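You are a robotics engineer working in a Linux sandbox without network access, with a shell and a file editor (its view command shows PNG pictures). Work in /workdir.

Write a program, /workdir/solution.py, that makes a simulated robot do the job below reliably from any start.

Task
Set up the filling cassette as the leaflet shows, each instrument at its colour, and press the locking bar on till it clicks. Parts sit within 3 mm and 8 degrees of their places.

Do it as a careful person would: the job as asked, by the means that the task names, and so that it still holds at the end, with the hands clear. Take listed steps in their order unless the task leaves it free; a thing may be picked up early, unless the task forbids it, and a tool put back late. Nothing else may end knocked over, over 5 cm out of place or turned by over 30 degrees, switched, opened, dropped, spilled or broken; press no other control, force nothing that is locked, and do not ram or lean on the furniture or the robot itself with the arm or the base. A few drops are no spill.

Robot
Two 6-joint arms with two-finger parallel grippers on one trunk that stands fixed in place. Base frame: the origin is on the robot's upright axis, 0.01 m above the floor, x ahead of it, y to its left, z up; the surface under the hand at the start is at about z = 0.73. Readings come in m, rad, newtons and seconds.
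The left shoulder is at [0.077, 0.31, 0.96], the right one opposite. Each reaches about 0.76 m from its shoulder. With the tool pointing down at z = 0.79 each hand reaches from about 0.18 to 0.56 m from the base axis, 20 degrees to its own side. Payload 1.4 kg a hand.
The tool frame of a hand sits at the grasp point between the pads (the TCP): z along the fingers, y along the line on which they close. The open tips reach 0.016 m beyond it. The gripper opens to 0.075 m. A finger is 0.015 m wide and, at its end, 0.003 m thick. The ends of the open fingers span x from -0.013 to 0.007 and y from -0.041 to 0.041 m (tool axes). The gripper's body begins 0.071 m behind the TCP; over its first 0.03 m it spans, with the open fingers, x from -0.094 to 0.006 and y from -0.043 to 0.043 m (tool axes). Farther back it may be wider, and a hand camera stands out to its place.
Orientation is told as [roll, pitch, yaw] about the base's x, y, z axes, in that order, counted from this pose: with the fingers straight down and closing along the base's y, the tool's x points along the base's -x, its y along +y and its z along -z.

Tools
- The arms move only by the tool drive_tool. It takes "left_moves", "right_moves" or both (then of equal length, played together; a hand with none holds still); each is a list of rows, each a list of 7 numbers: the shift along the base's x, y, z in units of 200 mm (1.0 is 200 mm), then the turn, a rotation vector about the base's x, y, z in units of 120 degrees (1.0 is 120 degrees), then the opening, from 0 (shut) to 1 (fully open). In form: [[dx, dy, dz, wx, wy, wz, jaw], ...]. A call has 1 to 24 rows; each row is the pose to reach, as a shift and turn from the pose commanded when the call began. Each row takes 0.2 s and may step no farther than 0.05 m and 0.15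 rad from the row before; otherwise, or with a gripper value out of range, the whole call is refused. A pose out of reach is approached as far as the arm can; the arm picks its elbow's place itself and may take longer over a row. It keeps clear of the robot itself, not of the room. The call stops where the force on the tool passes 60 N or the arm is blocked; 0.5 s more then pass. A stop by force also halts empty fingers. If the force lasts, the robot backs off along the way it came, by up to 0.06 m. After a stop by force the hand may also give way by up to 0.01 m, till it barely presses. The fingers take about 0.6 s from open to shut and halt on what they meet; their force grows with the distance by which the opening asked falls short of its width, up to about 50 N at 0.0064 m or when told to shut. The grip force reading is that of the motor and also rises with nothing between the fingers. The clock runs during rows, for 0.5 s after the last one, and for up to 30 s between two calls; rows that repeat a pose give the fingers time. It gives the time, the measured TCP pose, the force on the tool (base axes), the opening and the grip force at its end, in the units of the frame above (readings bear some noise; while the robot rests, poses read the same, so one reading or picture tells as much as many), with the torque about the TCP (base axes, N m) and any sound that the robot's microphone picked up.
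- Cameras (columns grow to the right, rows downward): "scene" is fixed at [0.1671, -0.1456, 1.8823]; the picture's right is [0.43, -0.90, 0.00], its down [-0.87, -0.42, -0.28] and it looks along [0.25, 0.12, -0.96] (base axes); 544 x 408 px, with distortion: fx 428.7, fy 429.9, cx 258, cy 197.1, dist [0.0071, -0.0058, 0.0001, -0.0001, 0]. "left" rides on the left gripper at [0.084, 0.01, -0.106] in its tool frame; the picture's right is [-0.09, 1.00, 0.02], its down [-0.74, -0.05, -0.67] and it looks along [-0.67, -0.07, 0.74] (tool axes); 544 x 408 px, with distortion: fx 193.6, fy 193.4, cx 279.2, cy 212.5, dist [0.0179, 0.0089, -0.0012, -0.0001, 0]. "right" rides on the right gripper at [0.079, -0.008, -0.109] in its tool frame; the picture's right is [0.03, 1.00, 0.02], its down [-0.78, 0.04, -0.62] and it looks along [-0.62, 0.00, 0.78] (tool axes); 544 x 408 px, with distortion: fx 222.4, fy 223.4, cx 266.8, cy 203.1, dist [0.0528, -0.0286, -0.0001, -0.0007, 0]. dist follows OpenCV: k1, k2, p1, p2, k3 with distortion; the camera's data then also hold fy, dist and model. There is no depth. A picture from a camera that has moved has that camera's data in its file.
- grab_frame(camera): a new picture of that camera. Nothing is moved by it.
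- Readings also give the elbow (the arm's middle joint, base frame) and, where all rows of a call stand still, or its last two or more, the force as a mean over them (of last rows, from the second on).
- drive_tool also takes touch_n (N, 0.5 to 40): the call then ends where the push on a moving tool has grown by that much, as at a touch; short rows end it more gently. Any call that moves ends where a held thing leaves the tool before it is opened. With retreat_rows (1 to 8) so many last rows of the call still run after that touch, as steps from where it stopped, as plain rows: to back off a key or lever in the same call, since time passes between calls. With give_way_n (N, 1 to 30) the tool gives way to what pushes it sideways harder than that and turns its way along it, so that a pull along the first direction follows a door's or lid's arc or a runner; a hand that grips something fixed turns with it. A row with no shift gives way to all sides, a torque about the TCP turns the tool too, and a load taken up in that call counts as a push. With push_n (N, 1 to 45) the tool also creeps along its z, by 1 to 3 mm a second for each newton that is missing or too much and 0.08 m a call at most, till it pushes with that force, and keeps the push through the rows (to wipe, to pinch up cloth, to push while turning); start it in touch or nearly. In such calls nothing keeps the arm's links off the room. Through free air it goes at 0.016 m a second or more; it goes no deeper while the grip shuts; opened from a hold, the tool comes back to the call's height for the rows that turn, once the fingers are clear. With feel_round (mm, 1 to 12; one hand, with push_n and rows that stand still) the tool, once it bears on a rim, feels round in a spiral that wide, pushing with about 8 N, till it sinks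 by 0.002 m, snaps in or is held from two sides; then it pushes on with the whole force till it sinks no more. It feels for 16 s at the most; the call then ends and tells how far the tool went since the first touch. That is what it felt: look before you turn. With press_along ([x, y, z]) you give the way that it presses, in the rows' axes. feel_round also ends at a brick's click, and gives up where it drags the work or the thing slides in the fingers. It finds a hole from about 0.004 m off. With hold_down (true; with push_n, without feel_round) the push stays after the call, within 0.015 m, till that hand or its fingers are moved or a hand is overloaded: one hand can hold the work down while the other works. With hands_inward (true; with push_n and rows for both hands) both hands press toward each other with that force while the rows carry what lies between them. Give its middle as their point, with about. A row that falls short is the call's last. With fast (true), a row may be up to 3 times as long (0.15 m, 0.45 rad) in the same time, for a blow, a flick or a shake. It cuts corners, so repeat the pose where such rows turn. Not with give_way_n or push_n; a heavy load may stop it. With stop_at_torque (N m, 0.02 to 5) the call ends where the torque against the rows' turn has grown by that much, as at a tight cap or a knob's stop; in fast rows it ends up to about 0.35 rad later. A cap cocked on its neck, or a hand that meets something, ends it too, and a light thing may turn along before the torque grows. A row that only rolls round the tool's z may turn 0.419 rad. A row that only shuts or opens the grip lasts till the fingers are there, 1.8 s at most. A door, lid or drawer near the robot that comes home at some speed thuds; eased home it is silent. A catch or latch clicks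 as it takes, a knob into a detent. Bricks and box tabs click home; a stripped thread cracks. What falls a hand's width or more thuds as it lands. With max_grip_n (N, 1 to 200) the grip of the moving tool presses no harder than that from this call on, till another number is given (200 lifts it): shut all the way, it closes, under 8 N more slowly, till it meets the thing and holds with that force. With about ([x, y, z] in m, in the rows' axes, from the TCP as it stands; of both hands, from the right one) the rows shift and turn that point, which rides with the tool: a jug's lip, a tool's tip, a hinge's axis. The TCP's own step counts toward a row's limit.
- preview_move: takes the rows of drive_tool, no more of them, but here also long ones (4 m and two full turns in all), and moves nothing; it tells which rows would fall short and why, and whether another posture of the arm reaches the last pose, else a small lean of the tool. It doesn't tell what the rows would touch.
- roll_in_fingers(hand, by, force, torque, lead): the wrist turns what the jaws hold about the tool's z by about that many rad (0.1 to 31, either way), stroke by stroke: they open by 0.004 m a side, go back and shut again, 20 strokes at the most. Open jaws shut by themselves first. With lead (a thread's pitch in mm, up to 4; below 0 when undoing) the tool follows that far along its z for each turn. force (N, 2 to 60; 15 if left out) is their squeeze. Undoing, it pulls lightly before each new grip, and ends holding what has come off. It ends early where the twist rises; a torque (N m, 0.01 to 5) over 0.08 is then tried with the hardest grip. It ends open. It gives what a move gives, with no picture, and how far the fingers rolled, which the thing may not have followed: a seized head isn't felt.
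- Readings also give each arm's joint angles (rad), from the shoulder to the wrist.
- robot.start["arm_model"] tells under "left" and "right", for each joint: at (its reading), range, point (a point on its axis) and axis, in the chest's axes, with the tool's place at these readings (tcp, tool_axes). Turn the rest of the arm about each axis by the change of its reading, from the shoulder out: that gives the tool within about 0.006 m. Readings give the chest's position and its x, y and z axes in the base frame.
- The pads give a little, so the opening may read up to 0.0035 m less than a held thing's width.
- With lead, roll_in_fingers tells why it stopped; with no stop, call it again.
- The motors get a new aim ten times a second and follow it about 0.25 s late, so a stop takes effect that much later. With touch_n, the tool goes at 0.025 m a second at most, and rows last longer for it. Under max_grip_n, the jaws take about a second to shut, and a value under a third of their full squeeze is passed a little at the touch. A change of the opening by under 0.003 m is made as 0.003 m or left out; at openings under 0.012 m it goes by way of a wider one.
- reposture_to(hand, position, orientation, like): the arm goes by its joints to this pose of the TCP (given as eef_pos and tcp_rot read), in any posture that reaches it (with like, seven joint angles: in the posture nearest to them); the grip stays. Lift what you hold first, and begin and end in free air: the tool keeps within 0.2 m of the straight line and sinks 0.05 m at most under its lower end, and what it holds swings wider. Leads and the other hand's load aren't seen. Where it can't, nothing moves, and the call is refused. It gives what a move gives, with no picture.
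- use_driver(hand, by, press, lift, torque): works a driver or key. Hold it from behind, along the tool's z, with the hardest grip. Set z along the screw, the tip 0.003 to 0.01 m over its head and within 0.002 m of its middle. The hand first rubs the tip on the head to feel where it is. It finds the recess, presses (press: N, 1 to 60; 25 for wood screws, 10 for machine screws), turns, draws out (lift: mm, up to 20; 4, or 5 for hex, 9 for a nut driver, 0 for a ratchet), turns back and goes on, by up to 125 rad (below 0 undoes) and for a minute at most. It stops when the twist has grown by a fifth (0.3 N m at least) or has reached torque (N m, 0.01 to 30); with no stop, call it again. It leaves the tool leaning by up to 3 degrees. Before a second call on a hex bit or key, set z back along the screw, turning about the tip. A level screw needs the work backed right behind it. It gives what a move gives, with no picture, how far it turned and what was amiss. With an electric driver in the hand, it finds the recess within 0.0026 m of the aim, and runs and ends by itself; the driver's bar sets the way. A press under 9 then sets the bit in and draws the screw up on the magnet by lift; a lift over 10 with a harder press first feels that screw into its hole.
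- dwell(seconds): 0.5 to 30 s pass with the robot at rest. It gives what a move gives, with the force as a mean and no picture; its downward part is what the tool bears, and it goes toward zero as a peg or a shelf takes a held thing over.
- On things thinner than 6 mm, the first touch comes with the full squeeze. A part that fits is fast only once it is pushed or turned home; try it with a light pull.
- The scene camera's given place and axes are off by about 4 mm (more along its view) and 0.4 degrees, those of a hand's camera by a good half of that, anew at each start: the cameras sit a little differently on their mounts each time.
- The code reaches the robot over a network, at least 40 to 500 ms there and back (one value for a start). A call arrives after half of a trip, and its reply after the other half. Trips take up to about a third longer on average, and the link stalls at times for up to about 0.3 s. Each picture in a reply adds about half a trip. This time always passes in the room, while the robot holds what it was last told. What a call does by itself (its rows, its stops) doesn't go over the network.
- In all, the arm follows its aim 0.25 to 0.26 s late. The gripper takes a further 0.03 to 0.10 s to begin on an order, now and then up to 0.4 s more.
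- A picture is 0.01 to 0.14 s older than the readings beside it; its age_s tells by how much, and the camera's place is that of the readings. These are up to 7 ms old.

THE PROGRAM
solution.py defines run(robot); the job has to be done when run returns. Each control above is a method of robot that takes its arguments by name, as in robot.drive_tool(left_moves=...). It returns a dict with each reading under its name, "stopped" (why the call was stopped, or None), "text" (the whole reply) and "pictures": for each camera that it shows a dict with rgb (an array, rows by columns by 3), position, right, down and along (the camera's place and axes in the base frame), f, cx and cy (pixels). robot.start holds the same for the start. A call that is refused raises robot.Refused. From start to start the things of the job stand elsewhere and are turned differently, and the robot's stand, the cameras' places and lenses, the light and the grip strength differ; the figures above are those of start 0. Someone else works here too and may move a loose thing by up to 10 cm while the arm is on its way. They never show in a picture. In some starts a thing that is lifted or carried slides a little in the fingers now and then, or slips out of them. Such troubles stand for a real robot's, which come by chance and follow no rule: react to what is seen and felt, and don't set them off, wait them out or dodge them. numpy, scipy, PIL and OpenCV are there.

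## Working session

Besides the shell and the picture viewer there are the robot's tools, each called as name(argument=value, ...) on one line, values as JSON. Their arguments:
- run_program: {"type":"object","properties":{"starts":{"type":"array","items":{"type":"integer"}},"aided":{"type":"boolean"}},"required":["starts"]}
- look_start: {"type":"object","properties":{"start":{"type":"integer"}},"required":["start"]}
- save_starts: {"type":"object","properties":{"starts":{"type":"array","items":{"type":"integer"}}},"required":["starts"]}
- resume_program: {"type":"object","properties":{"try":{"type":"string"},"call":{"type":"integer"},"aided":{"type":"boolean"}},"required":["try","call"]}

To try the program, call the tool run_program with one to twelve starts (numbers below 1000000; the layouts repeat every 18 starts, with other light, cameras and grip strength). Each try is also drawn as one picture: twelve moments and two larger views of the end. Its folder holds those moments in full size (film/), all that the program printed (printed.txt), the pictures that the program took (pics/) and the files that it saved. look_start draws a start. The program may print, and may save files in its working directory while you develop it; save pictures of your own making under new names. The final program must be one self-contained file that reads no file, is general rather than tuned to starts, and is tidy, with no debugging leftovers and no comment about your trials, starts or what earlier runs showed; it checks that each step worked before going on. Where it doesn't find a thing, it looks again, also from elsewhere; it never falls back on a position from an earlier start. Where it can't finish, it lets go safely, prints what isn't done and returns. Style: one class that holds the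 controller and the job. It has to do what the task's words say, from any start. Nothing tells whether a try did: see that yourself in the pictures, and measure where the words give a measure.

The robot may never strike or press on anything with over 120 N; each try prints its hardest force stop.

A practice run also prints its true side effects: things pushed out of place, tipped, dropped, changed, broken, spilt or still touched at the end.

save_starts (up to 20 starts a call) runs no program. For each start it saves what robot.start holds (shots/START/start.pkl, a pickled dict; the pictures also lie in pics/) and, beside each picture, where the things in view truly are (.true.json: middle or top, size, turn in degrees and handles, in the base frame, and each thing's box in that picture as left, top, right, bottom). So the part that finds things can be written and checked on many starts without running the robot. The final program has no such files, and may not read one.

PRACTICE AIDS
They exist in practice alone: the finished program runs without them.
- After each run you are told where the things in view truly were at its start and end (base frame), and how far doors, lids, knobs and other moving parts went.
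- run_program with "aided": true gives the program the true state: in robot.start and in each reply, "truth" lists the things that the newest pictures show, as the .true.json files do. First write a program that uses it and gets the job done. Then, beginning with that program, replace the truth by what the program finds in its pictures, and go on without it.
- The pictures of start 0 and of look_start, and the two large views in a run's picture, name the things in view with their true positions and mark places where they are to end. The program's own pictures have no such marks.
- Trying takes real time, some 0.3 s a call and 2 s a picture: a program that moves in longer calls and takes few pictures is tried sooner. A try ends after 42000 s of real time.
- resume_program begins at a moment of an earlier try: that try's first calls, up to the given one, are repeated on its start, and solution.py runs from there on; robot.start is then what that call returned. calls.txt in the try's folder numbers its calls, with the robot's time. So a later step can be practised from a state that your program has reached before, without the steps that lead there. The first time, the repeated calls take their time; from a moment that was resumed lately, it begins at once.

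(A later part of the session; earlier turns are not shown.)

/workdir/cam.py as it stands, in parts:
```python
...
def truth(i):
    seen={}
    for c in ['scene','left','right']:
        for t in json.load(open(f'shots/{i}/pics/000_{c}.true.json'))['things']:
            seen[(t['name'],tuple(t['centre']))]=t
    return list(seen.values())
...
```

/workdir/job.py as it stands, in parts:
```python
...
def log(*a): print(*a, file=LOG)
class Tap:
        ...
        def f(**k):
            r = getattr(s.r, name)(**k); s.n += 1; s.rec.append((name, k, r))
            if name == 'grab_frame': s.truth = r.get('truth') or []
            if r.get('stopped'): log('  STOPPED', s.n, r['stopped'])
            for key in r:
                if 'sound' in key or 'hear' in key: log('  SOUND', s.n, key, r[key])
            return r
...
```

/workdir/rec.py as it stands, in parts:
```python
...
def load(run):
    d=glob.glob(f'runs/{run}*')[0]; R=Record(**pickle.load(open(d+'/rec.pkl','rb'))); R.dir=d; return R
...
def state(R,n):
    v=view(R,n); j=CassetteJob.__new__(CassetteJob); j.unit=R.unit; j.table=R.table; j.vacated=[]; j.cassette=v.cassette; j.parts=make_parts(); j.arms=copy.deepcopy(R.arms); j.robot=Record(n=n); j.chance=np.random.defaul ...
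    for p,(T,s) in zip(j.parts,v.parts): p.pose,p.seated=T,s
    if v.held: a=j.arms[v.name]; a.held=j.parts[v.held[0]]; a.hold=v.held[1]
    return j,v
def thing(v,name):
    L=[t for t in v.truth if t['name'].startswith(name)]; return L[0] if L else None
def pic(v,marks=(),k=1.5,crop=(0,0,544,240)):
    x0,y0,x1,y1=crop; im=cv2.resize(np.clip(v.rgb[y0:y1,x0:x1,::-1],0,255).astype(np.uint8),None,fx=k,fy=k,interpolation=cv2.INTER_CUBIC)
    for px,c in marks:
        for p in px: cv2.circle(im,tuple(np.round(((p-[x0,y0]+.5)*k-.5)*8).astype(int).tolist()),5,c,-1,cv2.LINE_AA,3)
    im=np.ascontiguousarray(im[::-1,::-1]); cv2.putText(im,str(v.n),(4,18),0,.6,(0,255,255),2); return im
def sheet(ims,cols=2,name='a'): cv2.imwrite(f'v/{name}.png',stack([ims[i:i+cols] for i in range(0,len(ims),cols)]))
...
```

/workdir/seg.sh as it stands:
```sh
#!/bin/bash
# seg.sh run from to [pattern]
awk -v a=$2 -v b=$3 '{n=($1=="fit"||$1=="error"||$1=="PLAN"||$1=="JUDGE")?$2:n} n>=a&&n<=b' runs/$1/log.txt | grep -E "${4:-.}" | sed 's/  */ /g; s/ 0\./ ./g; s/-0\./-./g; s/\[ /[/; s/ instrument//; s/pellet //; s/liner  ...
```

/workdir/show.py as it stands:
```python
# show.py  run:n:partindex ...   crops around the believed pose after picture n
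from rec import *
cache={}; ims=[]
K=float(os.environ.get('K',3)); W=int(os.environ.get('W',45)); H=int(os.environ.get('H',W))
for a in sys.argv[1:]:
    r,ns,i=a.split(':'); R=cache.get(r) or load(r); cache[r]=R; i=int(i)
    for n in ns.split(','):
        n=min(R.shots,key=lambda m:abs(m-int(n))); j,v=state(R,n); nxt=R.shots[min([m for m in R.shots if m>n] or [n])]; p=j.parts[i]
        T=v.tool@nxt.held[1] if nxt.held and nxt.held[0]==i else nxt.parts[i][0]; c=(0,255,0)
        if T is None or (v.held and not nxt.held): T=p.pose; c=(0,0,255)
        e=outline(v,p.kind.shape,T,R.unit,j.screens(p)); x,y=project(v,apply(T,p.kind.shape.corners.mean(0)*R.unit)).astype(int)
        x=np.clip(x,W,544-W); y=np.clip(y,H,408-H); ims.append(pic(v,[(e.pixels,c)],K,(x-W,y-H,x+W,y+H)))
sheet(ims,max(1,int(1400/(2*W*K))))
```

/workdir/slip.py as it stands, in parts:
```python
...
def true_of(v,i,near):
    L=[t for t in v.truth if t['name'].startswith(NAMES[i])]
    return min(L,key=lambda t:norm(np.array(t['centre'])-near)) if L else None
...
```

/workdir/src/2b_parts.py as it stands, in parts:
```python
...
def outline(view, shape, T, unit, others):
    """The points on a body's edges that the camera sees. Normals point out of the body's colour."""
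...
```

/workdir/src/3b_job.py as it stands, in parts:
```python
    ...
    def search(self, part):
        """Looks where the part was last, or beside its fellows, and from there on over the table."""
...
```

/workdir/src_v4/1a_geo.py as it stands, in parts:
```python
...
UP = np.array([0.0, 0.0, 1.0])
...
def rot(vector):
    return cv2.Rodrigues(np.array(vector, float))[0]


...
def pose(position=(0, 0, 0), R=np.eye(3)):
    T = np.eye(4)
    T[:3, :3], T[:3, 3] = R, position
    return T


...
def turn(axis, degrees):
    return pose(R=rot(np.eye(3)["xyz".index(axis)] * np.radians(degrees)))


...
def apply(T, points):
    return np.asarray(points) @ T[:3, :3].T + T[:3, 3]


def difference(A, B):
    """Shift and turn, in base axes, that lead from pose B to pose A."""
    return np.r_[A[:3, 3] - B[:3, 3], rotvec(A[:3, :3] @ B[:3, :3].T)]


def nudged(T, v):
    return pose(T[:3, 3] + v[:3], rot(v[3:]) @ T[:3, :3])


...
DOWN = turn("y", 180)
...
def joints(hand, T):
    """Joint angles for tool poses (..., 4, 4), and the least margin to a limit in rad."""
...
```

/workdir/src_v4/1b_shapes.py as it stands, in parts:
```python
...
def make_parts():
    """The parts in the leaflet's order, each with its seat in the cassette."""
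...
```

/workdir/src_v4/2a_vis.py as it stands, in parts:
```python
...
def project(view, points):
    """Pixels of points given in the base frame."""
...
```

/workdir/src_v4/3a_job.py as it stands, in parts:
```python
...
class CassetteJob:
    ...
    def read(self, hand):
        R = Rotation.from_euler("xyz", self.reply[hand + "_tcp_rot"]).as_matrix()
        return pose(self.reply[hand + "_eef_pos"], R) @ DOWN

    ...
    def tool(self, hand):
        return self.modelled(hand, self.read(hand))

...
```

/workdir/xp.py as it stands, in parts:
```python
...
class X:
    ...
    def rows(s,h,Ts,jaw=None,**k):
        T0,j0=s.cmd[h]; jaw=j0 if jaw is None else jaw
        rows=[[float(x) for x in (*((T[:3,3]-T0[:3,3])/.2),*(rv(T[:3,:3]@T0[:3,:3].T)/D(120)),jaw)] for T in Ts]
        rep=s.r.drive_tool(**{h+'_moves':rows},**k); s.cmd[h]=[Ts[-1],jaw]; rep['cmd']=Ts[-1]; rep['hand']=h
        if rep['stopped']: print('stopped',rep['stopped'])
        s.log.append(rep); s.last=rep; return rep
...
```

```bash
cd /workdir && cat > e22.py <<'E'
# joint-space record of all calls: command before/after, read before/after
from rec import *
D=[]
for d in sorted(glob.glob('runs/013*')):
    R=load(d[5:]); C={}; P={}; K={}
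    for i,(name,k,r) in enumerate(R.calls,1):
        if name!='drive_tool':
            if i in R.shots and R.shots[i].command is not None: C[R.shots[i].name]=R.shots[i].command
            continue
        h='left' if 'left_moves' in k else 'right'; rows=np.array(k[h+'_moves']); c=rows[-1,:6]*([.2]*3+[np.radians(120)]*3)
        T=pose(r[h+'_eef_pos'],Rotation.from_euler('xyz',r[h+'_tcp_rot']).as_matrix())@DOWN
        kind='still' if norm(c)<1e-5 else 'move' if len(rows)>2 and np.allclose(rows[-1],rows[-2]) else 'small' if norm(c[:3])<.004 else 'down' if c[2]<-.006 else 'up' if c[2]>.006 else 'other'
        if r['stopped'] or 'push_n' in k: C.pop(h,0)
        if h in C:
            N=nudged(C[h],c)
            if h in P: D.append(Record(s=int(d.split('start')[1]),n=i,h=h,prev=K[h],kind=kind,C0=C[h],C1=N,R0=P[h],R1=T,f=np.array(r[h+'_contact_force']),gap=r[h+'_finger_gap'],jaw=rows[-1,6],rows=len(rows)))
            C[h]=N
        P[h]=T; K[h]=kind
for x in D: x.c0,x.c1,x.r0,x.r1=joints(x.h,np.array([x.C0,x.C1,x.R0,x.R1]))[0]*1e3
pickle.dump(D,open('e22.pkl','wb'))
S=[x for x in D if x.kind=='down' and x.s!=11 and (x.jaw>0 or x.prev=='move')]
print(len(S))
for j in range(6):
    dq=np.array([x.c1[j]-x.r0[j] for x in S]); la=np.array([x.c1[j]-x.r1[j] for x in S]); e=[-60,-30,-20,-12,-6,-2,2,6,12,20,30,60]
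    print(j,*['%d:%.1f~%.1f'%((a+b)/2,la[m].mean(),la[m].std()) for a,b in zip(e,e[1:]) if (m:=(dq>a)&(dq<=b)).sum()>6])
S=[x for x in D if x.kind=='small' and x.s!=11 and x.f[2]<4]
print(len(S))
for j in range(6):
    dq=np.array([x.c1[j]-x.r0[j] for x in S]); la=np.array([x.c1[j]-x.r1[j] for x in S]); e=[-30,-20,-14,-10,-6,-2,2,6,10,14,20,30]
    print(j,*['%d:%.1f~%.1f'%((a+b)/2,la[m].mean(),la[m].std()) for a,b in zip(e,e[1:]) if (m:=(dq>a)&(dq<=b)).sum()>6])
E
python3 e22.py
```

```text
326
0 -9:-2.0~1.4 -4:-1.4~1.7 0:-0.2~1.5 4:1.5~1.3 9:1.1~1.9
1 16:-0.3~3.9 25:2.5~4.3 45:4.4~4.7
2 -25:-19.5~12.3 -16:-8.2~10.3 -4:-5.6~11.8 0:-5.3~4.3 4:-0.6~7.1 9:-1.4~6.4 16:-0.8~5.6 25:2.2~5.8 45:4.3~8.1
3 -45:-3.4~6.0 -25:4.0~9.6 -16:6.2~10.7
4 -25:-7.1~1.7 -16:-7.9~2.6 -9:-5.3~2.9 -4:-3.0~2.1 0:0.0~1.4 4:3.1~1.6 9:4.8~2.7 16:4.5~2.2
5 -25:-7.7~3.5 -16:-7.9~3.8 -9:-5.2~2.8 -4:-2.8~2.0 0:0.1~1.3 4:3.4~1.8 9:4.4~2.3 16:5.8~2.3
1550
0 -8:-3.1~1.5 -4:-1.7~1.3 0:-0.0~1.3 4:1.6~1.3 8:2.3~2.1
1 -17:-9.2~3.7 -12:-6.1~3.5 -8:-4.7~3.2 -4:-2.5~2.2 0:0.3~2.2 4:2.7~2.3 8:4.9~3.0 12:6.1~3.8 17:8.6~5.1 25:10.6~6.8
2 -25:-12.6~10.2 -17:-6.9~8.1 -12:-6.4~6.4 -8:-4.1~5.1 -4:-2.1~4.4 0:-0.6~4.8 4:0.8~5.6 8:3.1~5.7 12:5.3~5.5 17:6.3~7.1 25:7.7~8.0
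3 -25:-10.4~7.6 -17:-9.5~6.3 -12:-7.3~5.3 -8:-4.0~4.3 -4:-2.2~4.1 0:0.5~3.7 4:3.5~4.0 8:5.8~5.1 12:6.7~5.7 17:10.3~7.1 25:12.2~9.5
4 -17:-8.1~3.2 -12:-7.8~3.8 -8:-5.7~2.6 -4:-3.1~1.9 0:-0.2~1.7 4:2.8~2.0 8:5.5~2.6 12:6.6~3.7 17:12.0~6.3
5 -17:-10.2~3.5 -12:-8.6~2.8 -8:-5.7~2.5 -4:-3.0~1.7 0:0.1~1.6 4:3.4~1.6 8:5.8~2.2 12:7.3~2.7 17:8.2~4.0
```

```bash
cd /workdir && cat > e23.py <<'E'
from rec import *
np.set_printoptions(precision=2)
D=pickle.load(open('e22.pkl','rb'))
def cyl(x,A,B):
    Q=rot(-UP*x.r0[0]/1e3); d=difference(A,B)*1e3; return np.r_[Q@d[:3],Q@d[3:]*.1]
for name,S in (('small>down',[x for x in D if x.kind=='down' and x.s!=11 and x.jaw>0 and x.prev=='small']),('move>down',[x for x in D if x.kind=='down' and x.s!=11 and x.prev=='move']),('small',[x for x in D if x.kind=='small' and x.s!=11 and x.f[2]<4])):
    l0=np.array([cyl(x,x.C0,x.R0) for x in S]); l1=np.array([cyl(x,x.C1,x.R1) for x in S]); c=np.array([cyl(x,x.C1,x.C0) for x in S])
    ok=abs(l1[:,:3]).max(1)<6; l0,l1,c=l0[ok],l1[ok],c[ok]; print(name,ok.sum(),'before',l0.mean(0)[:3],l0.std(0)[:3],'after',l1.mean(0)[:3],l1.std(0)[:3],'change',(l1-l0).std(0)[:3])
    X=np.c_[l0[:,:5],c[:,:3],np.ones(len(c))]
    for j in range(3):
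        w=np.linalg.lstsq(X,l1[:,j],rcond=None)[0]; print(' ',j,w,(l1[:,j]-X@w).std().round(2))
E
python3 e23.py
```

```text
small>down 151 before [ 0.24 -0.04 -0.69] [0.79 0.76 1.07] after [ 0.2   0.01 -1.55] [0.68 0.65 0.79] change [0.83 0.63 1.14]
  0 [ 0.37 -0.15 -0.11 -0.09  0.09  0.03  0.38  0.01  0.27] 0.6
  1 [-0.09  0.49  0.03  0.22  0.    0.1   0.26 -0.   -0.  ] 0.51
  2 [-0.06  0.17  0.2   0.25 -0.16  0.43 -0.2   0.04 -0.65] 0.71
move>down 144 before [ 0.47  0.22 -1.31] [1.08 1.12 1.19] after [ 0.59  0.14 -1.01] [0.99 0.97 1.06] change [0.84 0.96 1.18]
  0 [ 0.65 -0.04 -0.16  0.21 -0.04 -0.05 -0.    0.04  0.76] 0.69
  1 [-0.04  0.41  0.02  0.77 -0.22 -0.04  0.    0.04  0.62] 0.7
  2 [ 0.12 -0.07  0.41  0.36  0.02 -0.04 -0.    0.05  0.31] 0.91
small 1541 before [ 0.31  0.03 -0.16] [1.23 0.93 1.6 ] after [0.22 0.03 0.02] [1.31 0.93 1.58] change [0.93 0.48 1.09]
  0 [ 0.64 -0.03 -0.01 -0.05 -0.59 -0.02 -0.02 -0.16 -0.05] 0.85
  1 [-0.04  0.75  0.02  0.26  0.01  0.03  0.19 -0.01  0.  ] 0.44
  2 [-0.22 -0.03  0.7  -0.04 -0.62 -0.26 -0.02  0.17  0.14] 0.95
```

```bash
cd /workdir && cat > e24.py <<'E'
import sys,re,glob
for d in sys.argv[2:]:
    out=''; on=False
    for l in open(f'runs/{sys.argv[1]}_start{d}/log.txt'):
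        w=l.replace('[',' ').replace(']',' ').split()
        if not w: continue
        if w[0]=='PLAN': on='instrument' in l and l.count('[')==1; cur=f"{w[1]} {w[2][:3]} "+' '.join(l.split('>')[1].split()[1:6:2])+': '
        elif on and w[0]=='error': cur+=w[2]+' '
        elif on and w[0]=='down': cur+='| '
        elif on and w[0]=='SLID': cur+='~'
        elif on and w[0]=='clear': cur+='=> '
        elif on and w[0]=='JUDGE' and cur.endswith('=> '): out+=cur+w[5]+','+w[6]+'; '; on=False
    print(d,out.replace(' 0.',' .').replace('-0.','-.'))
E
python3 e24.py 013 13 23 15 10
```

```text
13 102 red -5 20 0: -1.4 -1.8 .4 .9 | 1.1 1.1 1.2 1.3 1.4 => 2.3,0.3; 139 red -5 20 0: 1.6 1.7 1.5 1.4 .6 => 1.4,0.7; 164 ora -5 25 0: -1.7 .6 1. | 1.1 1.2 1.2 1.2 1.2 => 2.2,0.6; 198 ora -5 5 0: 1.4 1.4 .7 => 1.6,0.3; 219 yel -5 20 0: -.6 -1.6 -.5 .7 1.3 | 1.3 1.5 1.6 1.3 1.3 => 2.2,0.9; 256 yel -5 5 0: .8 .8 => 1.9,0.7; 274 yel -5 5 0: 1. 1. 1. 1. 1. => 1.9,-.2; 297 yel -5 5 0: .9 .8 .8 => 1.8,-.4; 319 gre -5 25 -11: -.3 -.3 -.3 1.5 | 1.8 1.9 1.5 1.4 -1.4 => -.5,-1.; 357 blu -5 30 -11: .3 1.3 1.1 | 1. 1. 1. .8 => .1,0.4; 390 pur -5 30 -0: -2. .2 1. | .2 => -.8,0.8; 441 whi -6 20 11: -1.7 .1 1.2 | 1.3 1.5 1.6 1.8 2. => 3.3,0.8; 478 whi -5 0 -0: 1.5 1.2 1.2 1.1 1.1 => 2.1,0.3; 501 whi -5 10 -0: -1.5 -1.5 -.1 .3 => 1.8,0.4; 545 bla -5 20 0: -.5 -1.2 .3 1.1 | .9 .8 .8 => 1.,0.7; 
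23 98 red 2 25 0: -.8 -.4 3.3 | 3.4 2.7 2.1 1.6 1.5 => 1.9,0.5; 129 red 2 25 0: .1 => 1.6,0.6; 146 red 2 25 0: .2 => 1.7,0.6; 163 red 2 25 0: .2 => 1.4,0.8; 180 ora 2 5 0: 1.6 -.8 . | => 1.,0.8; 205 yel 2 5 0: -1.6 -.2 .7 | .6 => 1.4,0.6; 229 gre 2 5 0: .2 .5 .7 | .8 .6 => 1.2,-.2; 257 blu 2 5 0: -1.9 -. -.5 .9 | .8 .8 => 1.3,0.9; 284 blu 2 5 0: .5 => .9,-.1; 302 pur 2 5 0: . .1 2.5 | 2. 1.9 1.7 1.3 .5 => .7,0.4; 335 whi 2 10 0: -1.2 1.3 -. .1 | => 1.3,0.1; 363 bla 2 25 -0: -.1 -.2 .3 -.4 .1 | => .8,-.4; 
15 198 red -8 25 0: -5.2 -.4 2.3 | 1.8 1.9 2. 2.1 2.2 => 3.7,-.1; 233 red -8 15 11: 3.7 3.2 2.8 -1. -1.6 => -1.5,0.9; 258 red -8 25 0: -1.9 -.5 => .9,-.7; 280 ora -8 20 0: -.1 -1.9 .1 -1.1 | -1.1 -1.2 -.9 -1. => 2.,-1.1; 316 ora -8 10 0: .8 .8 => 1.8,-1.; 334 ora -8 10 0: 1.2 1.2 1.1 1.1 1. => 2.,-.7; 358 ora -8 10 0: 1. .9 .8 => 1.8,-.8; 378 ora -8 10 0: .8 .8 => 1.4,-1.; 395 yel -8 25 0: 4.3 -2.8 -.7 1.1 | .4 => -.,-.5; 425 gre -8 30 0: .4 -1.2 -.5 | => .,0.7; 449 blu -8 25 -11: -.1 .2 .1 | => .5,-.3; 473 pur -8 20 11: -.4 -.9 -1.5 | -1.5 -1.4 -1.3 -1.1 -.9 => 1.7,1.1; 505 pur -8 5 -0: 2.3 .4 => -.1,0.7; 521 whi -8 30 -11: 1.5 -1.9 -1.1 -1.2 -.2 -1. | -1.1 -1. -1.2 -1.2 -1.1 => 2.1,-.7; 564 whi -8 5 -0: 1.6 1.4 .7 => 1.7,-1.1; 583 whi -8 5 -0: .5 => 1.7,-1.; 597 whi -8 5 -0: .9 1. .7 => 1.8,-1.; 616 whi -8 5 -0: .7 .6 => 1.6,-.8; 663 bla -8 25 -0: -.1 ~-4.9 -.9 .1 | .2 .2 => -8.1,-.; 698 bla -8 20 -0: .8 .4 -.6 | => 1.7,0.; 
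10 119 red 64 29 -0: 1. -.4 ~-3.5 .2 -.1 | => .8,0.2; 173 ora 64 25 -0: ~6.5 -1.1 -. -.8 | -.6 => -1.9,-.1; 201 ora 64 30 0: -3. -2.7 -.8 => .2,0.3; 221 yel 64 35 11: -.6 -1. -.3 | => 1.4,-.5; 242 gre -116 25 22: -2.3 .6 .2 | => 1.2,0.3; 266 blu -116 10 22: -. . -.4 | => 1.,0.6; 291 pur -116 25 11: -2.3 .1 -. | => .3,0.7; 314 whi -116 5 11: -.7 1. .7 -.2 -.3 | => 1.1,-.; 348 bla -116 25 -0: ~1.4 ~1.7 1.2 1.2 | .8 -.3 => -6.3,0.7; 381 bla 64 10 0: -7. -3. -.1 => 1.1,-.5; 
```

```bash
cd /workdir && python3 - <<'E'
from rec import *
R=load('013_start13'); n=max(R.shots); v=R.shots[n]
for t in v.truth[:5]: print(t)
print([t['name'] for t in v.truth])
E
cat slip.py | head -30
```

```text
{'name': 'filling cassette', 'centre': [0.456, -0.171, 0.75], 'size': [0.293, 0.192, 0.036], 'yaw': -96.0, 'tilt': 0, 'foot_top_z': [0.732, 0.768]}
{'name': 'silicone rail', 'centre': [0.418, -0.142, 0.748], 'size': [0.21, 0.012, 0.02], 'yaw': 84.0, 'tilt': 0, 'foot_top_z': [0.738, 0.758]}
{'name': 'silicone rail', 'centre': [0.499, -0.151, 0.748], 'size': [0.21, 0.012, 0.02], 'yaw': 84.0, 'tilt': 0, 'foot_top_z': [0.738, 0.758]}
{'name': 'red mirror', 'centre': [0.469, -0.055, 0.753], 'size': [0.02, 0.167, 0.01], 'yaw': -97.0, 'tilt': 15, 'foot_top_z': [0.746, 0.761]}
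{'name': 'orange explorer', 'centre': [0.468, -0.082, 0.753], 'size': [0.013, 0.168, 0.01], 'yaw': -97.0, 'tilt': 15, 'foot_top_z': [0.747, 0.76]}
['filling cassette', 'silicone rail', 'silicone rail', 'red mirror', 'orange explorer', 'yellow pocket probe', 'green excavator', 'blue plugger', 'purple burnisher', 'white liner applicator', 'black composite paddle', 'red bur stand', 'liner cup', 'pellet holder', 'locking bar', 'cream fittings tray']
# truth of the held part in the tool frame, per hold (frame offset taken from the cassette)
from rec import *
NAMES=['silicone rail']*2+['red mirror','orange','yellow','green','blue','purple','white','black','pellet','liner cup','red bur','locking']
def true_of(v,i,near):
    L=[t for t in v.truth if t['name'].startswith(NAMES[i])]
    return min(L,key=lambda t:norm(np.array(t['centre'])-near)) if L else None
if __name__=='__main__':
  for d in sorted(glob.glob('runs/'+sys.argv[1]+'*')):
    R=load(d[5:]); print('==',d); ns=sorted(R.shots)
    for m,n in zip(ns,ns[1:]):
        w,v=R.shots[m],R.shots[n]
        if v.held and not w.held:
            i=v.held[0]; a,b=true_of(w,i,w.tool[:3,3]),true_of(v,i,v.tool[:3,3])
            if a and b:
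                h=lambda t:(t['foot_top_z'][1]-t['foot_top_z'][0])*1e3
                dz=((b['centre'][2]-v.tool[2,3])-(a['centre'][2]-w.tool[2,3]))*1e3
                if len(sys.argv)>2 or abs(h(b)-h(a))>3.5 or abs(dz)>3.5: print(m,NAMES[i][:6],v.name[0],angles(w.tool),'pad',apply(inv(v.held[1]),PAD)*1e3,'gap %.1f %.1f'%(w.gap*1e3,v.gap*1e3),'h %.0f>%.0f dz %.1f'%(h(a),h(b),dz))
```

```bash
cd /workdir && cat > fin.py <<'E'
# true end offsets in the cassette frame (mm) vs. the program's own verdicts
from slip import *
import re
for d in sorted(glob.glob('runs/'+sys.argv[1]+'*')):
    R=load(d[5:]); v=R.shots[max(R.shots)]; c=thing(v,'filling'); u=c['size'][0]/290; L=open(d+'/log.txt').read()
    C=pose(c['centre'])@turn('z',c['yaw']); P=make_parts(); E=[]
    for i,p in enumerate(P):
        t=true_of(v,i,apply(C,p.place*u)); E.append((apply(inv(C),t['centre'])-p.place*u)[:2]*1e3 if t else [99,99])
    E=np.array(E); J=[]
    for i in range(2,10):
        m=re.findall(r'JUDGE (\d+) %s True \[ *(\S+)'%P[i].name,L)
        if m: s=np.sign(apply(inv(R.shots[int(m[0][0])].cassette),R.shots[int(m[0][0])].camera[:3,3])[1]); J.append([E[i,1],float(m[0][1]),float(m[-1][1]),s])
    J=np.array(J)
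    if len(J): print(d[-2:],'true',J[:,0],'first-true %.1f last-true %.1f side %.1f'%((J[:,1]-J[:,0]).mean(),(J[:,2]-J[:,0]).mean(),J[:,3].mean()),'rails/bar y %.1f'%E[[0,1,13],1][abs(E[[0,1,13],1])<5].mean(),'small',*E[10:13])
E
python3 fin.py 013; python3 fin.py 012 | cut -c1-125
```

```text
10 true [1.4 0.6 2.6 1.5 2.1 1.  1.6 1.3] first-true -0.6 last-true -0.3 side 1.0 rails/bar y 0.4 small [-0.6  0.3] [-0.8  0.7] [-0.1  0.6]
12 true [-0.9 -1.7 -0.9  0.2  0.1  0.2  0.3 -0.7] first-true -0.1 last-true -0.1 side 0.8 rails/bar y -0.3 small [0.9 0.6] [ -96.6 -375.9] [ -79.3 -314.6]
13 true [ 0.8  2.6  2.4 -0.9  0.7 -0.4  2.3  1. ] first-true -0.3 last-true -0.3 side -1.0 rails/bar y 0.1 small [-1.2 -0.5] [-0.3  0.3] [0.6 0.2]
14 true [ 0.2  1.5  0.6 -0.1  1.   0.3  0.6  1.8] first-true -0.3 last-true -0.1 side -1.0 rails/bar y 0.2 small [0.4 1.2] [0.4 0.6] [0.6 0.9]
15 true [ 0.3  0.8 -0.7 -0.2 -0.5 -1.   0.6  1.1] first-true 0.7 last-true 0.2 side -1.0 rails/bar y 0.3 small [-0.6 -0.7] [-0.4 -0.1] [ 0.7 -0.4]
16 true [-1.8  0.3  0.3  0.4  1.4 -0.6 -0.5  0.5] first-true 0.0 last-true 0.1 side -1.0 rails/bar y 0.2 small [-0.6 -0. ] [0.5 0.8] [-0.4 -0.3]
17 true [ 0.5  3.   2.7 -0.6 -0.   0.7 -0.6 -0. ] first-true -0.4 last-true -0.1 side -1.0 rails/bar y 0.5 small [-0.  -0.7] [-0.9 -0.4] [ 0.3 -1.3]
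18 true [-0.5 -0.8 -1.1  0.7 -0.6  1.  -1.3 -0.6] first-true -0.2 last-true 0.2 side 1.0 rails/bar y -0.7 small [ 0.9 -0.1] [0.1 0.3] [-0.5  0.6]
23 true [ 0.2 -0.1  0.5  1.   0.6  0.2  0.8  0.4] first-true 0.6 last-true 0.5 side -1.0 rails/bar y -0.4 small [-0.7 -0.5] [ 0.4 -0.2] [-0.5 -0.9]
t0 true [ 0.7  0.9  2.3  1.5  0.7  2.   0.2 -0.4] first-true -1.1 last-true -0.8 side 1.0 rails/bar y 0.1 small [-515.9  -28.
t1 true [-1.1 -0.7 -1.2 -0.7  0.8  0.3  0.8  0.2] first-true 0.4 last-true 0.4 side -1.0 rails/bar y -0.4 small [-5.4  3.4] [
t2 true [ 0.3  1.2 -0.9 -1.7  1.1  0.   1.1  0. ] first-true 0.3 last-true 0.3 side -1.0 rails/bar y 0.2 small [ 2.2 -0.6] [1
t3 true [ 0. -1.  0.  1.  0.  0.  0. -1.] first-true 0.3 last-true 0.1 side -1.0 rails/bar y -0.0 small [ 0.9 -7.9] [-1.1 -0.
t4 true [ 0.2  1.   0.9  0.8 -1.4 -0.5 -0.6 -1.8] first-true 0.3 last-true 0.3 side -1.0 rails/bar y -0.3 small [-3.5 -0.5] [
t5 true [ 0.2  0.8  0.5 -0.  -0.4  0.2 -0.3 -1.6] first-true -0.1 last-true 0.5 side -1.0 rails/bar y -0.2 small [ 3.9 -6.8] 
t6 true [-0.6 -0.3  0.8 -1.   1.3 -0.7  0.6  1.6] first-true 0.0 last-true 0.0 side -1.0 rails/bar y 0.1 small [-19.   26.5] 
t7 true [-0.1  0.6  0.2 -1.1  0.6  0.3 -0.1 -0.4] first-true 0.0 last-true 0.2 side -1.0 rails/bar y 0.2 small [-18.8  25.5] 
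t8 true [ 0.1 -0.2 -1.6  1.   0.6  1.2  1.8] first-true -0.2 last-true -0.3 side -1.0 rails/bar y 0.2 small [-0.4  1.3] [0.9 
t9 true [ 0.3 -1.5 -0.3 -1.1 -1.  -1.8 -1.5 -3.4] first-true 1.3 last-true -0.1 side -1.0 rails/bar y -0.0 small [174.1 225.8
```

```bash
cd /workdir && ./seg.sh 013_start15 72 108 "fit|cass" | paste - - | cut -c1-200;  K=1.3 W=272 H=80 python3 show.py 013_start15:82,89,106,116:1
```

```text
 fit 73 rail [1.2 . -.1 -9.3 -1.6 -.6] sh 1.00 e .51 t .37 f .55 	 fit 75 rail [-.2 .3 1.4 -6.4 -1.8 -.3] sh .96 e .51 t .36 f .57 
 fit 79 rail [2.3 -. -3.1 3. 20.2 3.1] sh .89 e .49 t .38 f .56 	 fit 79 rail [-. -. -. .4 4.2 -.2] sh .89 e .49 t .38 f .56 
 fit 82 rail [.9 -.3 -.7 -9.7 -7.9 -11.9] sh .89 e .49 t .39 f .58 	 fit 82 rail [1. -.3 -.8 -10.4 -11.1 -12.4] sh .89 e .49 t .39 f .58 
 fit 82 rail [1. -.3 -.8 -10.9 -12.3 -12.8] sh .89 e .49 t .39 f .58 	 cassette [.6 -1.3 .1 .7 .7 -5.3]
 fit 89 rail [-.3 -.3 1.4 -18.7 9.4 5. ] sh .89 e .34 t .26 f .58 	 fit 89 rail [-1. -.1 1.7 -23.8 -.4 10.8] sh .89 e .40 t .31 f .58 
 fit 89 rail [.4 -.4 -1.2 -19.8 -15.4 -1.7] sh .89 e .46 t .36 f .59 	 cassette [-.7 2. .2 3.9 .1 3.3]
 fit 95 rail [.2 -.5 -.3 -30.1 2.1 3.8] sh .90 e .46 t .36 f .61 	 fit 95 rail [.4 -.6 -.5 -32. 2.1 1.6] sh .90 e .47 t .36 f .61 
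 fit 95 rail [-.3 -.2 .5 -21.1 .8 10.6] sh .89 e .44 t .36 f .60 	 cassette [.3 -.6 .4 1.2 .5 -3. ]
 fit 100 rail [-.2 -1. .6 -41.6 14.9 17.1] sh .90 e .37 t .29 f .60 	 fit 100 rail [.2 -.4 3.8 -10.2 12.9 9.2] sh .88 e .33 t .19 f .57 
 fit 100 rail [-1.3 .9 6.3 -4.8 15.5 9.9] sh .88 e .36 t .18 f .55 	 cassette [.6 -.3 . -1. -1.1 .3]
 fit 104 rail [.5 -.7 .7 -25.5 16.1 20.6] sh .88 e .31 t .21 f .59 	 fit 104 rail [-.8 .1 4.3 -7.5 29.5 12.6] sh .88 e .32 t .18 f .57 
 fit 104 rail [-1.2 .2 4.7 -9.1 49.5 13.7] sh .88 e .34 t .19 f .57 	 cassette [-.3 .5 -.1 -.5 .1 .9]
 fit 106 rail [1.7 -.4 -.4 -2.6 -13.4 6.5] sh .88 e .24 t .07 f .52 NO	 fit 106 rail [3.3 -1.4 3.9 -14.1 -19.5 -1.9] sh .86 e .27 t .13 f .55 NO
 fit 106 rail [-.1 .2 8.6 3.1 30.2 1.6] sh .86 e .27 t .13 f .52 NO	 cassette [-.6 -.2 -.8 -1.1 2.1 .4]
 fit 108 rail [1.4 -.8 .9 -27.9 -24.9 24.6] sh .88 e .35 t .25 f .59 	 fit 108 rail [1.3 -1.1 1.7 -44.9 -37.3 8.5] sh .89 e .33 t .26 f .59 
 fit 108 rail [.3 .2 6.1 -2.3 12.7 -.9] sh .86 e .31 t .17 f .54 NO	 cassette [.2 1.2 1.1 1.3 -2.2 3. ]
```

View /workdir/v/a.png

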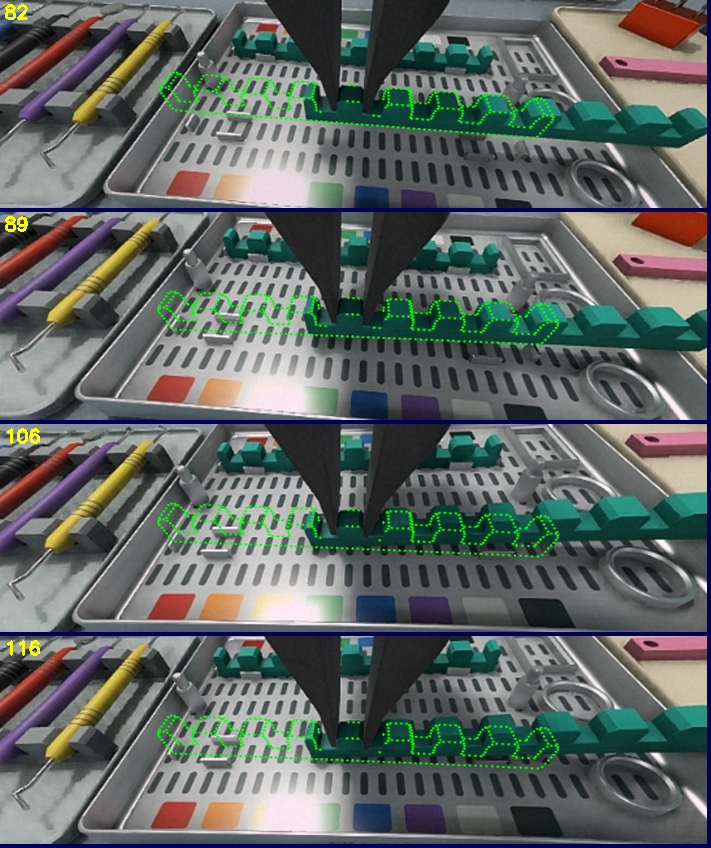

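```bash
cd /workdir && ./seg.sh 013_start17 373 482 "PLAN|error|down|grasp|gap|SLID|found|SETB|JUDGE" | head -42; python3 - <<'E'
from slip import *
R=load('013_start17')
for n in sorted(R.shots):
    if 383<n<465:
        t=thing(R.shots[n],'pellet' if n<446 else 'liner')
        if t: print(n,t['centre'],t['tilt'],end='; ')
E
K=2 W=58 python3 show.py 013_start17:392,394,396,398:10 013_start17:454,464:11
```

```text
 JUDGE 373 black True [.8 -.2 . ] .62
PLAN 373 holder right yaw -15 pitch 25 roll 0 > yaw 52 pitch 25 roll 0 cost .7 [-. . 22.7] 
 at grasp [.2 .7 -1.7 1.4 1. 3.5]
 gap -.6 21.1
SETBACK 385 stopped in row 12 (right hand): the held thing left the tool; the commanded pose is now the measured one
 found 392 holder [422.4 -236.9 763.2] [ . -. 1.]
PLAN 392 holder right yaw -15 pitch 5 roll -0 > yaw 52 pitch 5 roll 0 cost .2 [-. . 21.] 
PLAN 394 holder right yaw 0 pitch 15 roll 0 > yaw 52 pitch 15 roll 0 cost .4 [-. . 22.] 
SETBACK 396 the holder is not where it was
 found 398 holder [497.5 -298.8 769.3] [0. 1. .]
PLAN 398 holder right yaw 8 pitch 30 roll -0 > yaw 74 pitch -36 roll -0 cost 4.8 [-. 1.3 21.7] [449.8 -396.5 762.4]
 at grasp [-. .8 .5 .9 5.1 3. ]
 gap -1.5 20.6
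 error 409 [-.9 10.3 20.3 1.3 -2.4 -2.7]
 error 411 [-.2 5.1 8.7 6. 3. -3.3]
 error 413 [.3 -. . -5.5 -1. .5]
 down .3 .1 [-1.7, -.4, 2.6]
PLAN 416 holder right yaw -32 pitch 5 roll 23 > yaw 52 pitch 11 roll 0 cost .1 [.1 -. 20.4] 
 at grasp [.4 -.4 .5 -2. 2.3 -1.8]
 gap -.8 20.8
 error 428 [-.2 -.1 26.2 -8.8 -14.1 -.1]
 error 435 [-1. .9 9.1 -2.1 -.1 -. ]
 error 438 [-.3 -.1 10.8 -1.6 1.7 . ]
 error 440 [-5.5 1.4 2. 7.5 42.8 -.2]
 down 5.7 2.0 [-.5, .1, 3.4]
 JUDGE 445 holder True [.3 -.7 . ] .77
PLAN 445 cup right yaw -0 pitch 20 roll -0 > yaw 67 pitch 20 roll 0 cost .5 [-. . 19.3] 
 at grasp [-.7 -.1 -.5 -.5 1.9 -.3]
 gap -1.4 22.0
 error 457 [-2.5 2. 23.5 -7.1 -3.5 -. ]
 error 464 [-. .3 11. 5. 9.3 -. ]
 error 466 [.1 .8 9. 5. -6.3 . ]
 down .7 9.0 [-2.5, -.5, 16.9]
 error 468 [.3 1.5 10.1 12.2 -5.4 . ]
 error 475 [-.2 -2.1 12. -7.8 3.8 . ]
 error 481 [.6 .9 9.7 -2.8 -3.3 -. ]
388 [0.462, -0.317, 0.769] 90; 390 [0.462, -0.317, 0.769] 90; 392 [0.462, -0.317, 0.769] 90; 394 [0.462, -0.317, 0.769] 90; 396 [0.462, -0.317, 0.769] 90; 398 [0.462, -0.317, 0.769] 90; 400 [0.462, -0.317, 0.769] 90; 402 [0.462, -0.317, 0.769] 90; 406 [0.463, -0.316, 0.768] 90; 409 [0.426, -0.417, 0.8] 24; 411 [0.426, -0.417, 0.787] 23; 413 [0.426, -0.418, 0.778] 23; 418 [0.429, -0.41, 0.774] 0; 420 [0.429, -0.41, 0.774] 0; 425 [0.429, -0.41, 0.774] 0; 428 [0.417, -0.242, 0.8] 2; 435 [0.416, -0.242, 0.783] 0; 438 [0.417, -0.242, 0.784] 0; 440 [0.415, -0.244, 0.777] 10; 445 [0.417, -0.243, 0.774] 0; 447 [0.574, -0.389, 0.771] 0; 449 [0.574, -0.389, 0.771] 0; 454 [0.574, -0.388, 0.771] 0; 457 [0.475, -0.237, 0.792] 2; 464 [0.476, -0.234, 0.779] 1; 
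```

View /workdir/v/a.png

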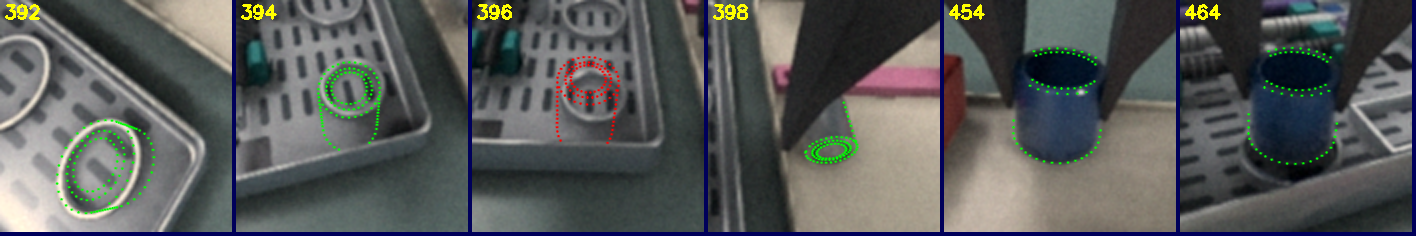

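```bash
cd /workdir && python3 - <<'E'
import re,glob
for d in sorted(glob.glob('runs/013*')):
    L=open(d+'/log.txt').read(); out=d[-2:]
    for n,name in re.findall(r'found (\d+) (pellet holder|white instrument|black instrument)',L):
        f=[(float(e)+float(t),e,t) for e,t in re.findall(r'fit %s %s .* e (\S+) t (\S+) f \S+ $'%(n,name),L,re.M)]
        out+=' %s%s %s+%s'%(name[0],n,*max(f)[1:])
    print(out.replace('0.','.'))
E
./seg.sh 013_start17 482 541 "down"; cat k1.py | head -8; python3 k1.py 013_start17:466,500
```

```text
10 p36 .51+.15 b39 .68+.39 w41 .54+.26
11 p36 .60+.16 b39 .73+.42 w43 .70+.34
12 p36 .60+.16 w39 .48+.28 b39 .52+.27 p656 .68+.02 p666 .62+.06 p668 .68+.05 p732 .45+.10 p736 .64+.12 p927 .66+.04
13 p37 .62+.22 b46 .61+.34 w54 .54+.27 w431 .38+.28 w439 .47+.26
14 p36 .51+.18 b39 .77+.43 w43 .80+.49
15 p37 .62+.20 b40 .65+.34 w42 .55+.28
16 p37 .61+.19 b46 .65+.42 w52 .54+.27
17 b39 .70+.44 w41 .63+.32 p44 .47+.10 p392 .52+.12 p398 .59+.18
18 b39 .67+.37 w49 .45+.24 p54 .51+.16
23 b39 .68+.37 w47 .52+.28 p52 .41+.19
 down 4.0 9.1 [-1.2, .0, 14.9]
 down 4.4 9.2 [-3.1, -.9, 14.9]
 down 5.8 9.2 [-2.1, -.6, 14.5]
 down 2.7 2.2 [-.3, .2, 7.0]
from rec import *
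# raw crops around the held holder
ims=[]
for a in sys.argv[1:]:
    r,ns=a.split(':'); R=load(r)
    for n in ns.split(','):
        n=min(R.shots,key=lambda m:abs(m-int(n))); v=view(R,n)
        x,y=project(v,apply(v.tool,PAD)).astype(int); W=55
```

View /workdir/v/a.png

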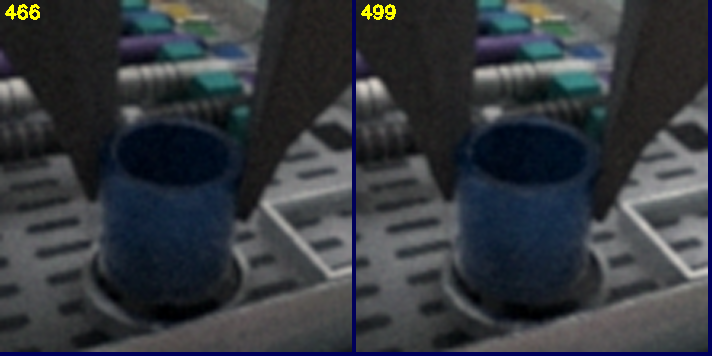

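```bash
cd /workdir && cat > e25.py <<'E'
# estimated minus true height of the held part over its seat
from slip import *
import re
for d in sorted(glob.glob('runs/'+sys.argv[1]+'*')):
    R=load(d[5:]); end=R.shots[max(R.shots)]; A={}; final=False
    for l in open(d+'/log.txt'):
        w=l.replace('[',' ').replace(']',' ').split()
        if w and w[0]=='PLAN': final=l.count('[')==1
        if w and w[0]=='error' and final:
            v=R.shots[int(w[1])]; i=v.held[0]; t=true_of(v,i,v.tool[:3,3]); e=true_of(end,i,v.tool[:3,3])
            if t and e and end.parts[i][1] and float(w[4])>5: A.setdefault('rrHHHHHHWKpcsb'[i],[]).append(float(w[4])-(t['centre'][2]-e['centre'][2])*1e3)
    c=thing(end,'filling'); print(d[-2:],'unit %.3f/%.3f'%(R.unit*1e3,c['size'][0]/.29),*['%s %.1f~%.1f'%(k,np.mean(a),np.std(a)) for k,a in A.items()])
E
python3 e25.py 013; python3 e25.py 012
```

```text
10 unit 0.996/0.997 r 0.3~0.4 H -0.3~1.3 W 1.4~0.2 K -9.0~4.7 p -0.1~0.4 c 0.5~0.1 s -0.6~0.1 b -0.0~0.1
11 unit 0.962/0.962 r 9.0~5.3
12 unit 0.929/0.924 r -0.3~0.6 H 0.3~0.7 W 0.2~0.2 K -2.0~0.4
13 unit 1.012/1.010 r 0.1~0.2 H 0.4~0.8 W 0.5~0.0 K -0.7~0.3 p 1.1~0.6 c 1.0~0.2 s -2.9~0.3 b -0.3~0.0
14 unit 1.018/1.017 r -0.3~0.1 H 0.3~1.0 W -0.2~0.4 K 0.1~0.4 p 0.6~0.3 c -1.5~0.1 s -1.7~0.4 b -0.3~0.0
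15 unit 0.985/0.983 r 7.7~4.4 H 0.4~0.5 W -0.1~0.2 K -0.0~1.7 p 1.2~0.1 c 0.3~0.2 s -1.1~0.1 b 0.5~0.2
16 unit 1.057/1.055 r 0.3~0.3 H 0.0~0.9 W -0.6~0.2 K -3.1~0.4 p -0.3~0.2 c -1.7~0.2 s -0.9~0.0 b 0.3~0.1
17 unit 1.032/1.034 r 0.4~0.4 H 0.1~1.0 W -1.1~0.3 K -2.2~0.1 p 0.4~0.3 c 2.4~0.3 s -0.2~0.2 b 0.5~0.3
18 unit 1.037/1.038 r 0.5~0.4 H -0.2~0.8 W 1.2~0.0 K 0.4~0.3 p 0.6~0.5 c -0.7~0.3 s -0.2~0.1 b 0.0~0.1
23 unit 1.032/1.031 r 0.0~0.3 H 0.4~0.5 W 0.9~0.2 K -0.3~0.4 p -0.4~0.2 c -1.3~0.1 s -0.9~0.5 b 2.3~1.5
t0 unit 1.037/1.038 r 0.1~0.4 H 0.2~0.9 W 1.2~0.0 K 1.3~0.1
t1 unit 1.060/1.055 r 1.2~0.3 H 0.7~1.2 W 1.1~0.1 K 0.6~0.5
t2 unit 0.932/0.928 r 0.4~0.2 H 0.6~0.7 W 0.3~0.5 K 0.6~0.3
t3 unit 1.057/1.052 r 0.3~0.3 H -0.3~1.1 W 1.4~0.2 K -13.5~2.3 c -4.1~0.3 s -1.4~0.4 b 0.7~0.4
t4 unit 0.965/0.962 r 0.5~0.2 H -0.7~0.9 W 0.7~0.1 K -1.2~0.2
t5 unit 1.032/1.031 r -0.3~0.2 H -0.5~0.9 W -0.5~0.3 K -0.6~0.0
t6 unit 1.040/1.041 r 0.5~0.2 H 0.4~0.7 W -0.4~0.1 K 0.5~0.3
t7 unit 0.977/0.976 r -0.0~0.6 H -0.6~1.1 W 0.1~0.1 K -0.9~0.2 c -1.9~0.3 s -1.5~0.0 b 0.3~0.1
t8 unit 1.056/1.055 r 0.5~0.4 H 0.3~0.9 W 1.3~0.1 K 0.4~0.2 p 0.3~0.6 c -3.9~0.1 s -2.3~0.1 b 0.1~0.1
t9 unit 0.968/0.969 r 0.9~0.3 H -1.9~1.3 W 0.4~0.3 K -0.4~0.5 s 0.8~0.8 b -0.4~0.3
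```

```bash
cd /workdir && cat > e26.py <<'E'
# foot height over the table as measured at approach / pre-grasp / in the grip, and the in-hand height error later
from slip import *
import re
for d in sorted(glob.glob('runs/013*')):
    R=load(d[5:]); ns=sorted(R.shots); out=d[-2:]; done=set(); end=R.shots[ns[-1]]; L=open(d+'/log.txt').read()
    for k in range(3,len(ns)-1):
        v=R.shots[ns[k]]
        if v.held and not R.shots[ns[k-1]].held and v.held[0] not in done and v.held[0] in (0,10,11,12,13):
            i=v.held[0]; done.add(i); p=make_parts()[i]; f=lambda T:(apply(T,[0,0,0])[2]-R.table)*1e3
            w=R.shots[ns[k-1]]; m=re.search(r'error %d \[(.*)\]'%ns[k],L); t=true_of(v,i,v.tool[:3,3]); e=true_of(end,i,v.tool[:3,3])
            err=float(m[1].split()[2])-(t['centre'][2]-e['centre'][2])*1e3 if m and t and e else 99
            out+=' | %s %.1f %.1f %.1f true %.1f'%(p.name[0],f(R.shots[ns[k-2]].parts[i][0]),f(w.parts[i][0]),f(w.tool@v.held[1]),f(w.tool@R.shots[ns[k+1]].held[1])-err if R.shots[ns[k+1]].held else 99)
    c=thing(end,'filling'); print(out,(np.array(thing(end,'liner')['size'])/c['size'][0]*290)[1:])
E
python3 e26.py
```

```text
10 | r 6.4 6.2 6.4 true 6.4 | p 6.8 7.2 7.3 true 6.7 | l 3.8 4.5 5.9 true 5.8 | b 6.1 6.5 6.9 true 7.6 | l 5.8 5.7 5.9 true 6.0 [30.1 28.1]
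11 | r 6.5 6.6 6.8 true 6.5 [30.1 28.1]
12 | r 5.4 5.7 5.6 true 5.8 | p 4.7 4.3 4.7 true 5.2 [30.3 28.1]
13 | r 7.2 7.2 7.2 true 7.4 | p 6.5 7.5 8.1 true 6.4 | l 4.4 4.7 6.9 true 6.3 | b 5.6 6.0 5.5 true 5.3 | l 6.4 6.5 6.6 true 7.0 [29.7 27.7]
14 | r 6.0 5.5 5.7 true 6.1 | p 4.0 4.3 8.2 true 7.7 | l 1.1 2.5 6.5 true 8.1 | b 3.0 3.1 3.0 true 5.0 | l 4.4 4.7 4.9 true 5.3 [30.5 28.5]
15 | r 7.3 7.3 7.4 true 7.5 | p 4.9 5.9 7.4 true 6.8 | l 4.6 5.3 6.3 true 6.4 | b 6.3 5.8 5.2 true 6.4 | l 5.7 5.8 5.9 true 5.7 [30.5 28.5]
16 | r 5.9 5.7 5.7 true 5.5 | p 4.2 4.2 6.7 true 7.0 | l 2.3 2.7 3.7 true 5.3 | b 4.5 4.7 4.1 true 4.9 | l 5.2 5.4 5.7 true 5.5 [30.3 28.4]
17 | r 7.2 6.7 7.0 true 7.0 | p 19.2 18.7 16.8 true 22.2 | l 4.8 6.2 6.7 true 1.7 | b 6.6 6.1 6.0 true 5.9 | l 7.1 7.1 6.0 true 5.6 [30. 28.]
18 | r 5.6 5.7 5.2 true 5.0 | p 4.4 4.5 4.8 true 5.0 | l 2.1 2.4 5.2 true 5.4 | b 4.0 4.6 6.6 true 6.8 | l 4.5 4.4 4.6 true 4.4 [29.9 27.9]
23 | r 5.5 5.7 5.6 true 5.8 | p 2.9 3.5 6.2 true 6.8 | l 1.4 1.7 5.1 true 6.4 | b 3.4 3.8 3.0 true 4.3 | l 13.5 13.4 13.6 true 3.5 [30.1 28.1]
```

```bash
cd /workdir && cat > e27.py <<'E'
from slip import *
import re
ims=[]
for s in (14,16,23):
  R=load('013_start%d'%s); L=open(R.dir+'/log.txt').read()
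  for name,i in (('liner',11),('bur',12)):
    n0=int(re.search(r'PLAN (\d+) '+name,L)[1]); n=sorted(m for m in R.shots if m>n0)[1]; j,v=state(R,n); p=j.parts[i]; T=R.shots[min(m for m in R.shots if m>n)].parts[i][0]
    mid=apply(T,[0,0,.014]); los=mid-v.camera[:3,3]; T=pose(los*(R.table+.0058-T[2,3])/los[2])@T
    e=outline(v,p.kind.shape,T,R.unit,()); x,y=project(v,mid).astype(int); ims.append(pic(v,[(e.pixels,(0,255,0))],6,(x-38,y-34,x+38,y+34)))
sheet(ims[::2]+ims[1::2],3)
E
python3 e27.py
```

```text
(no output)
```

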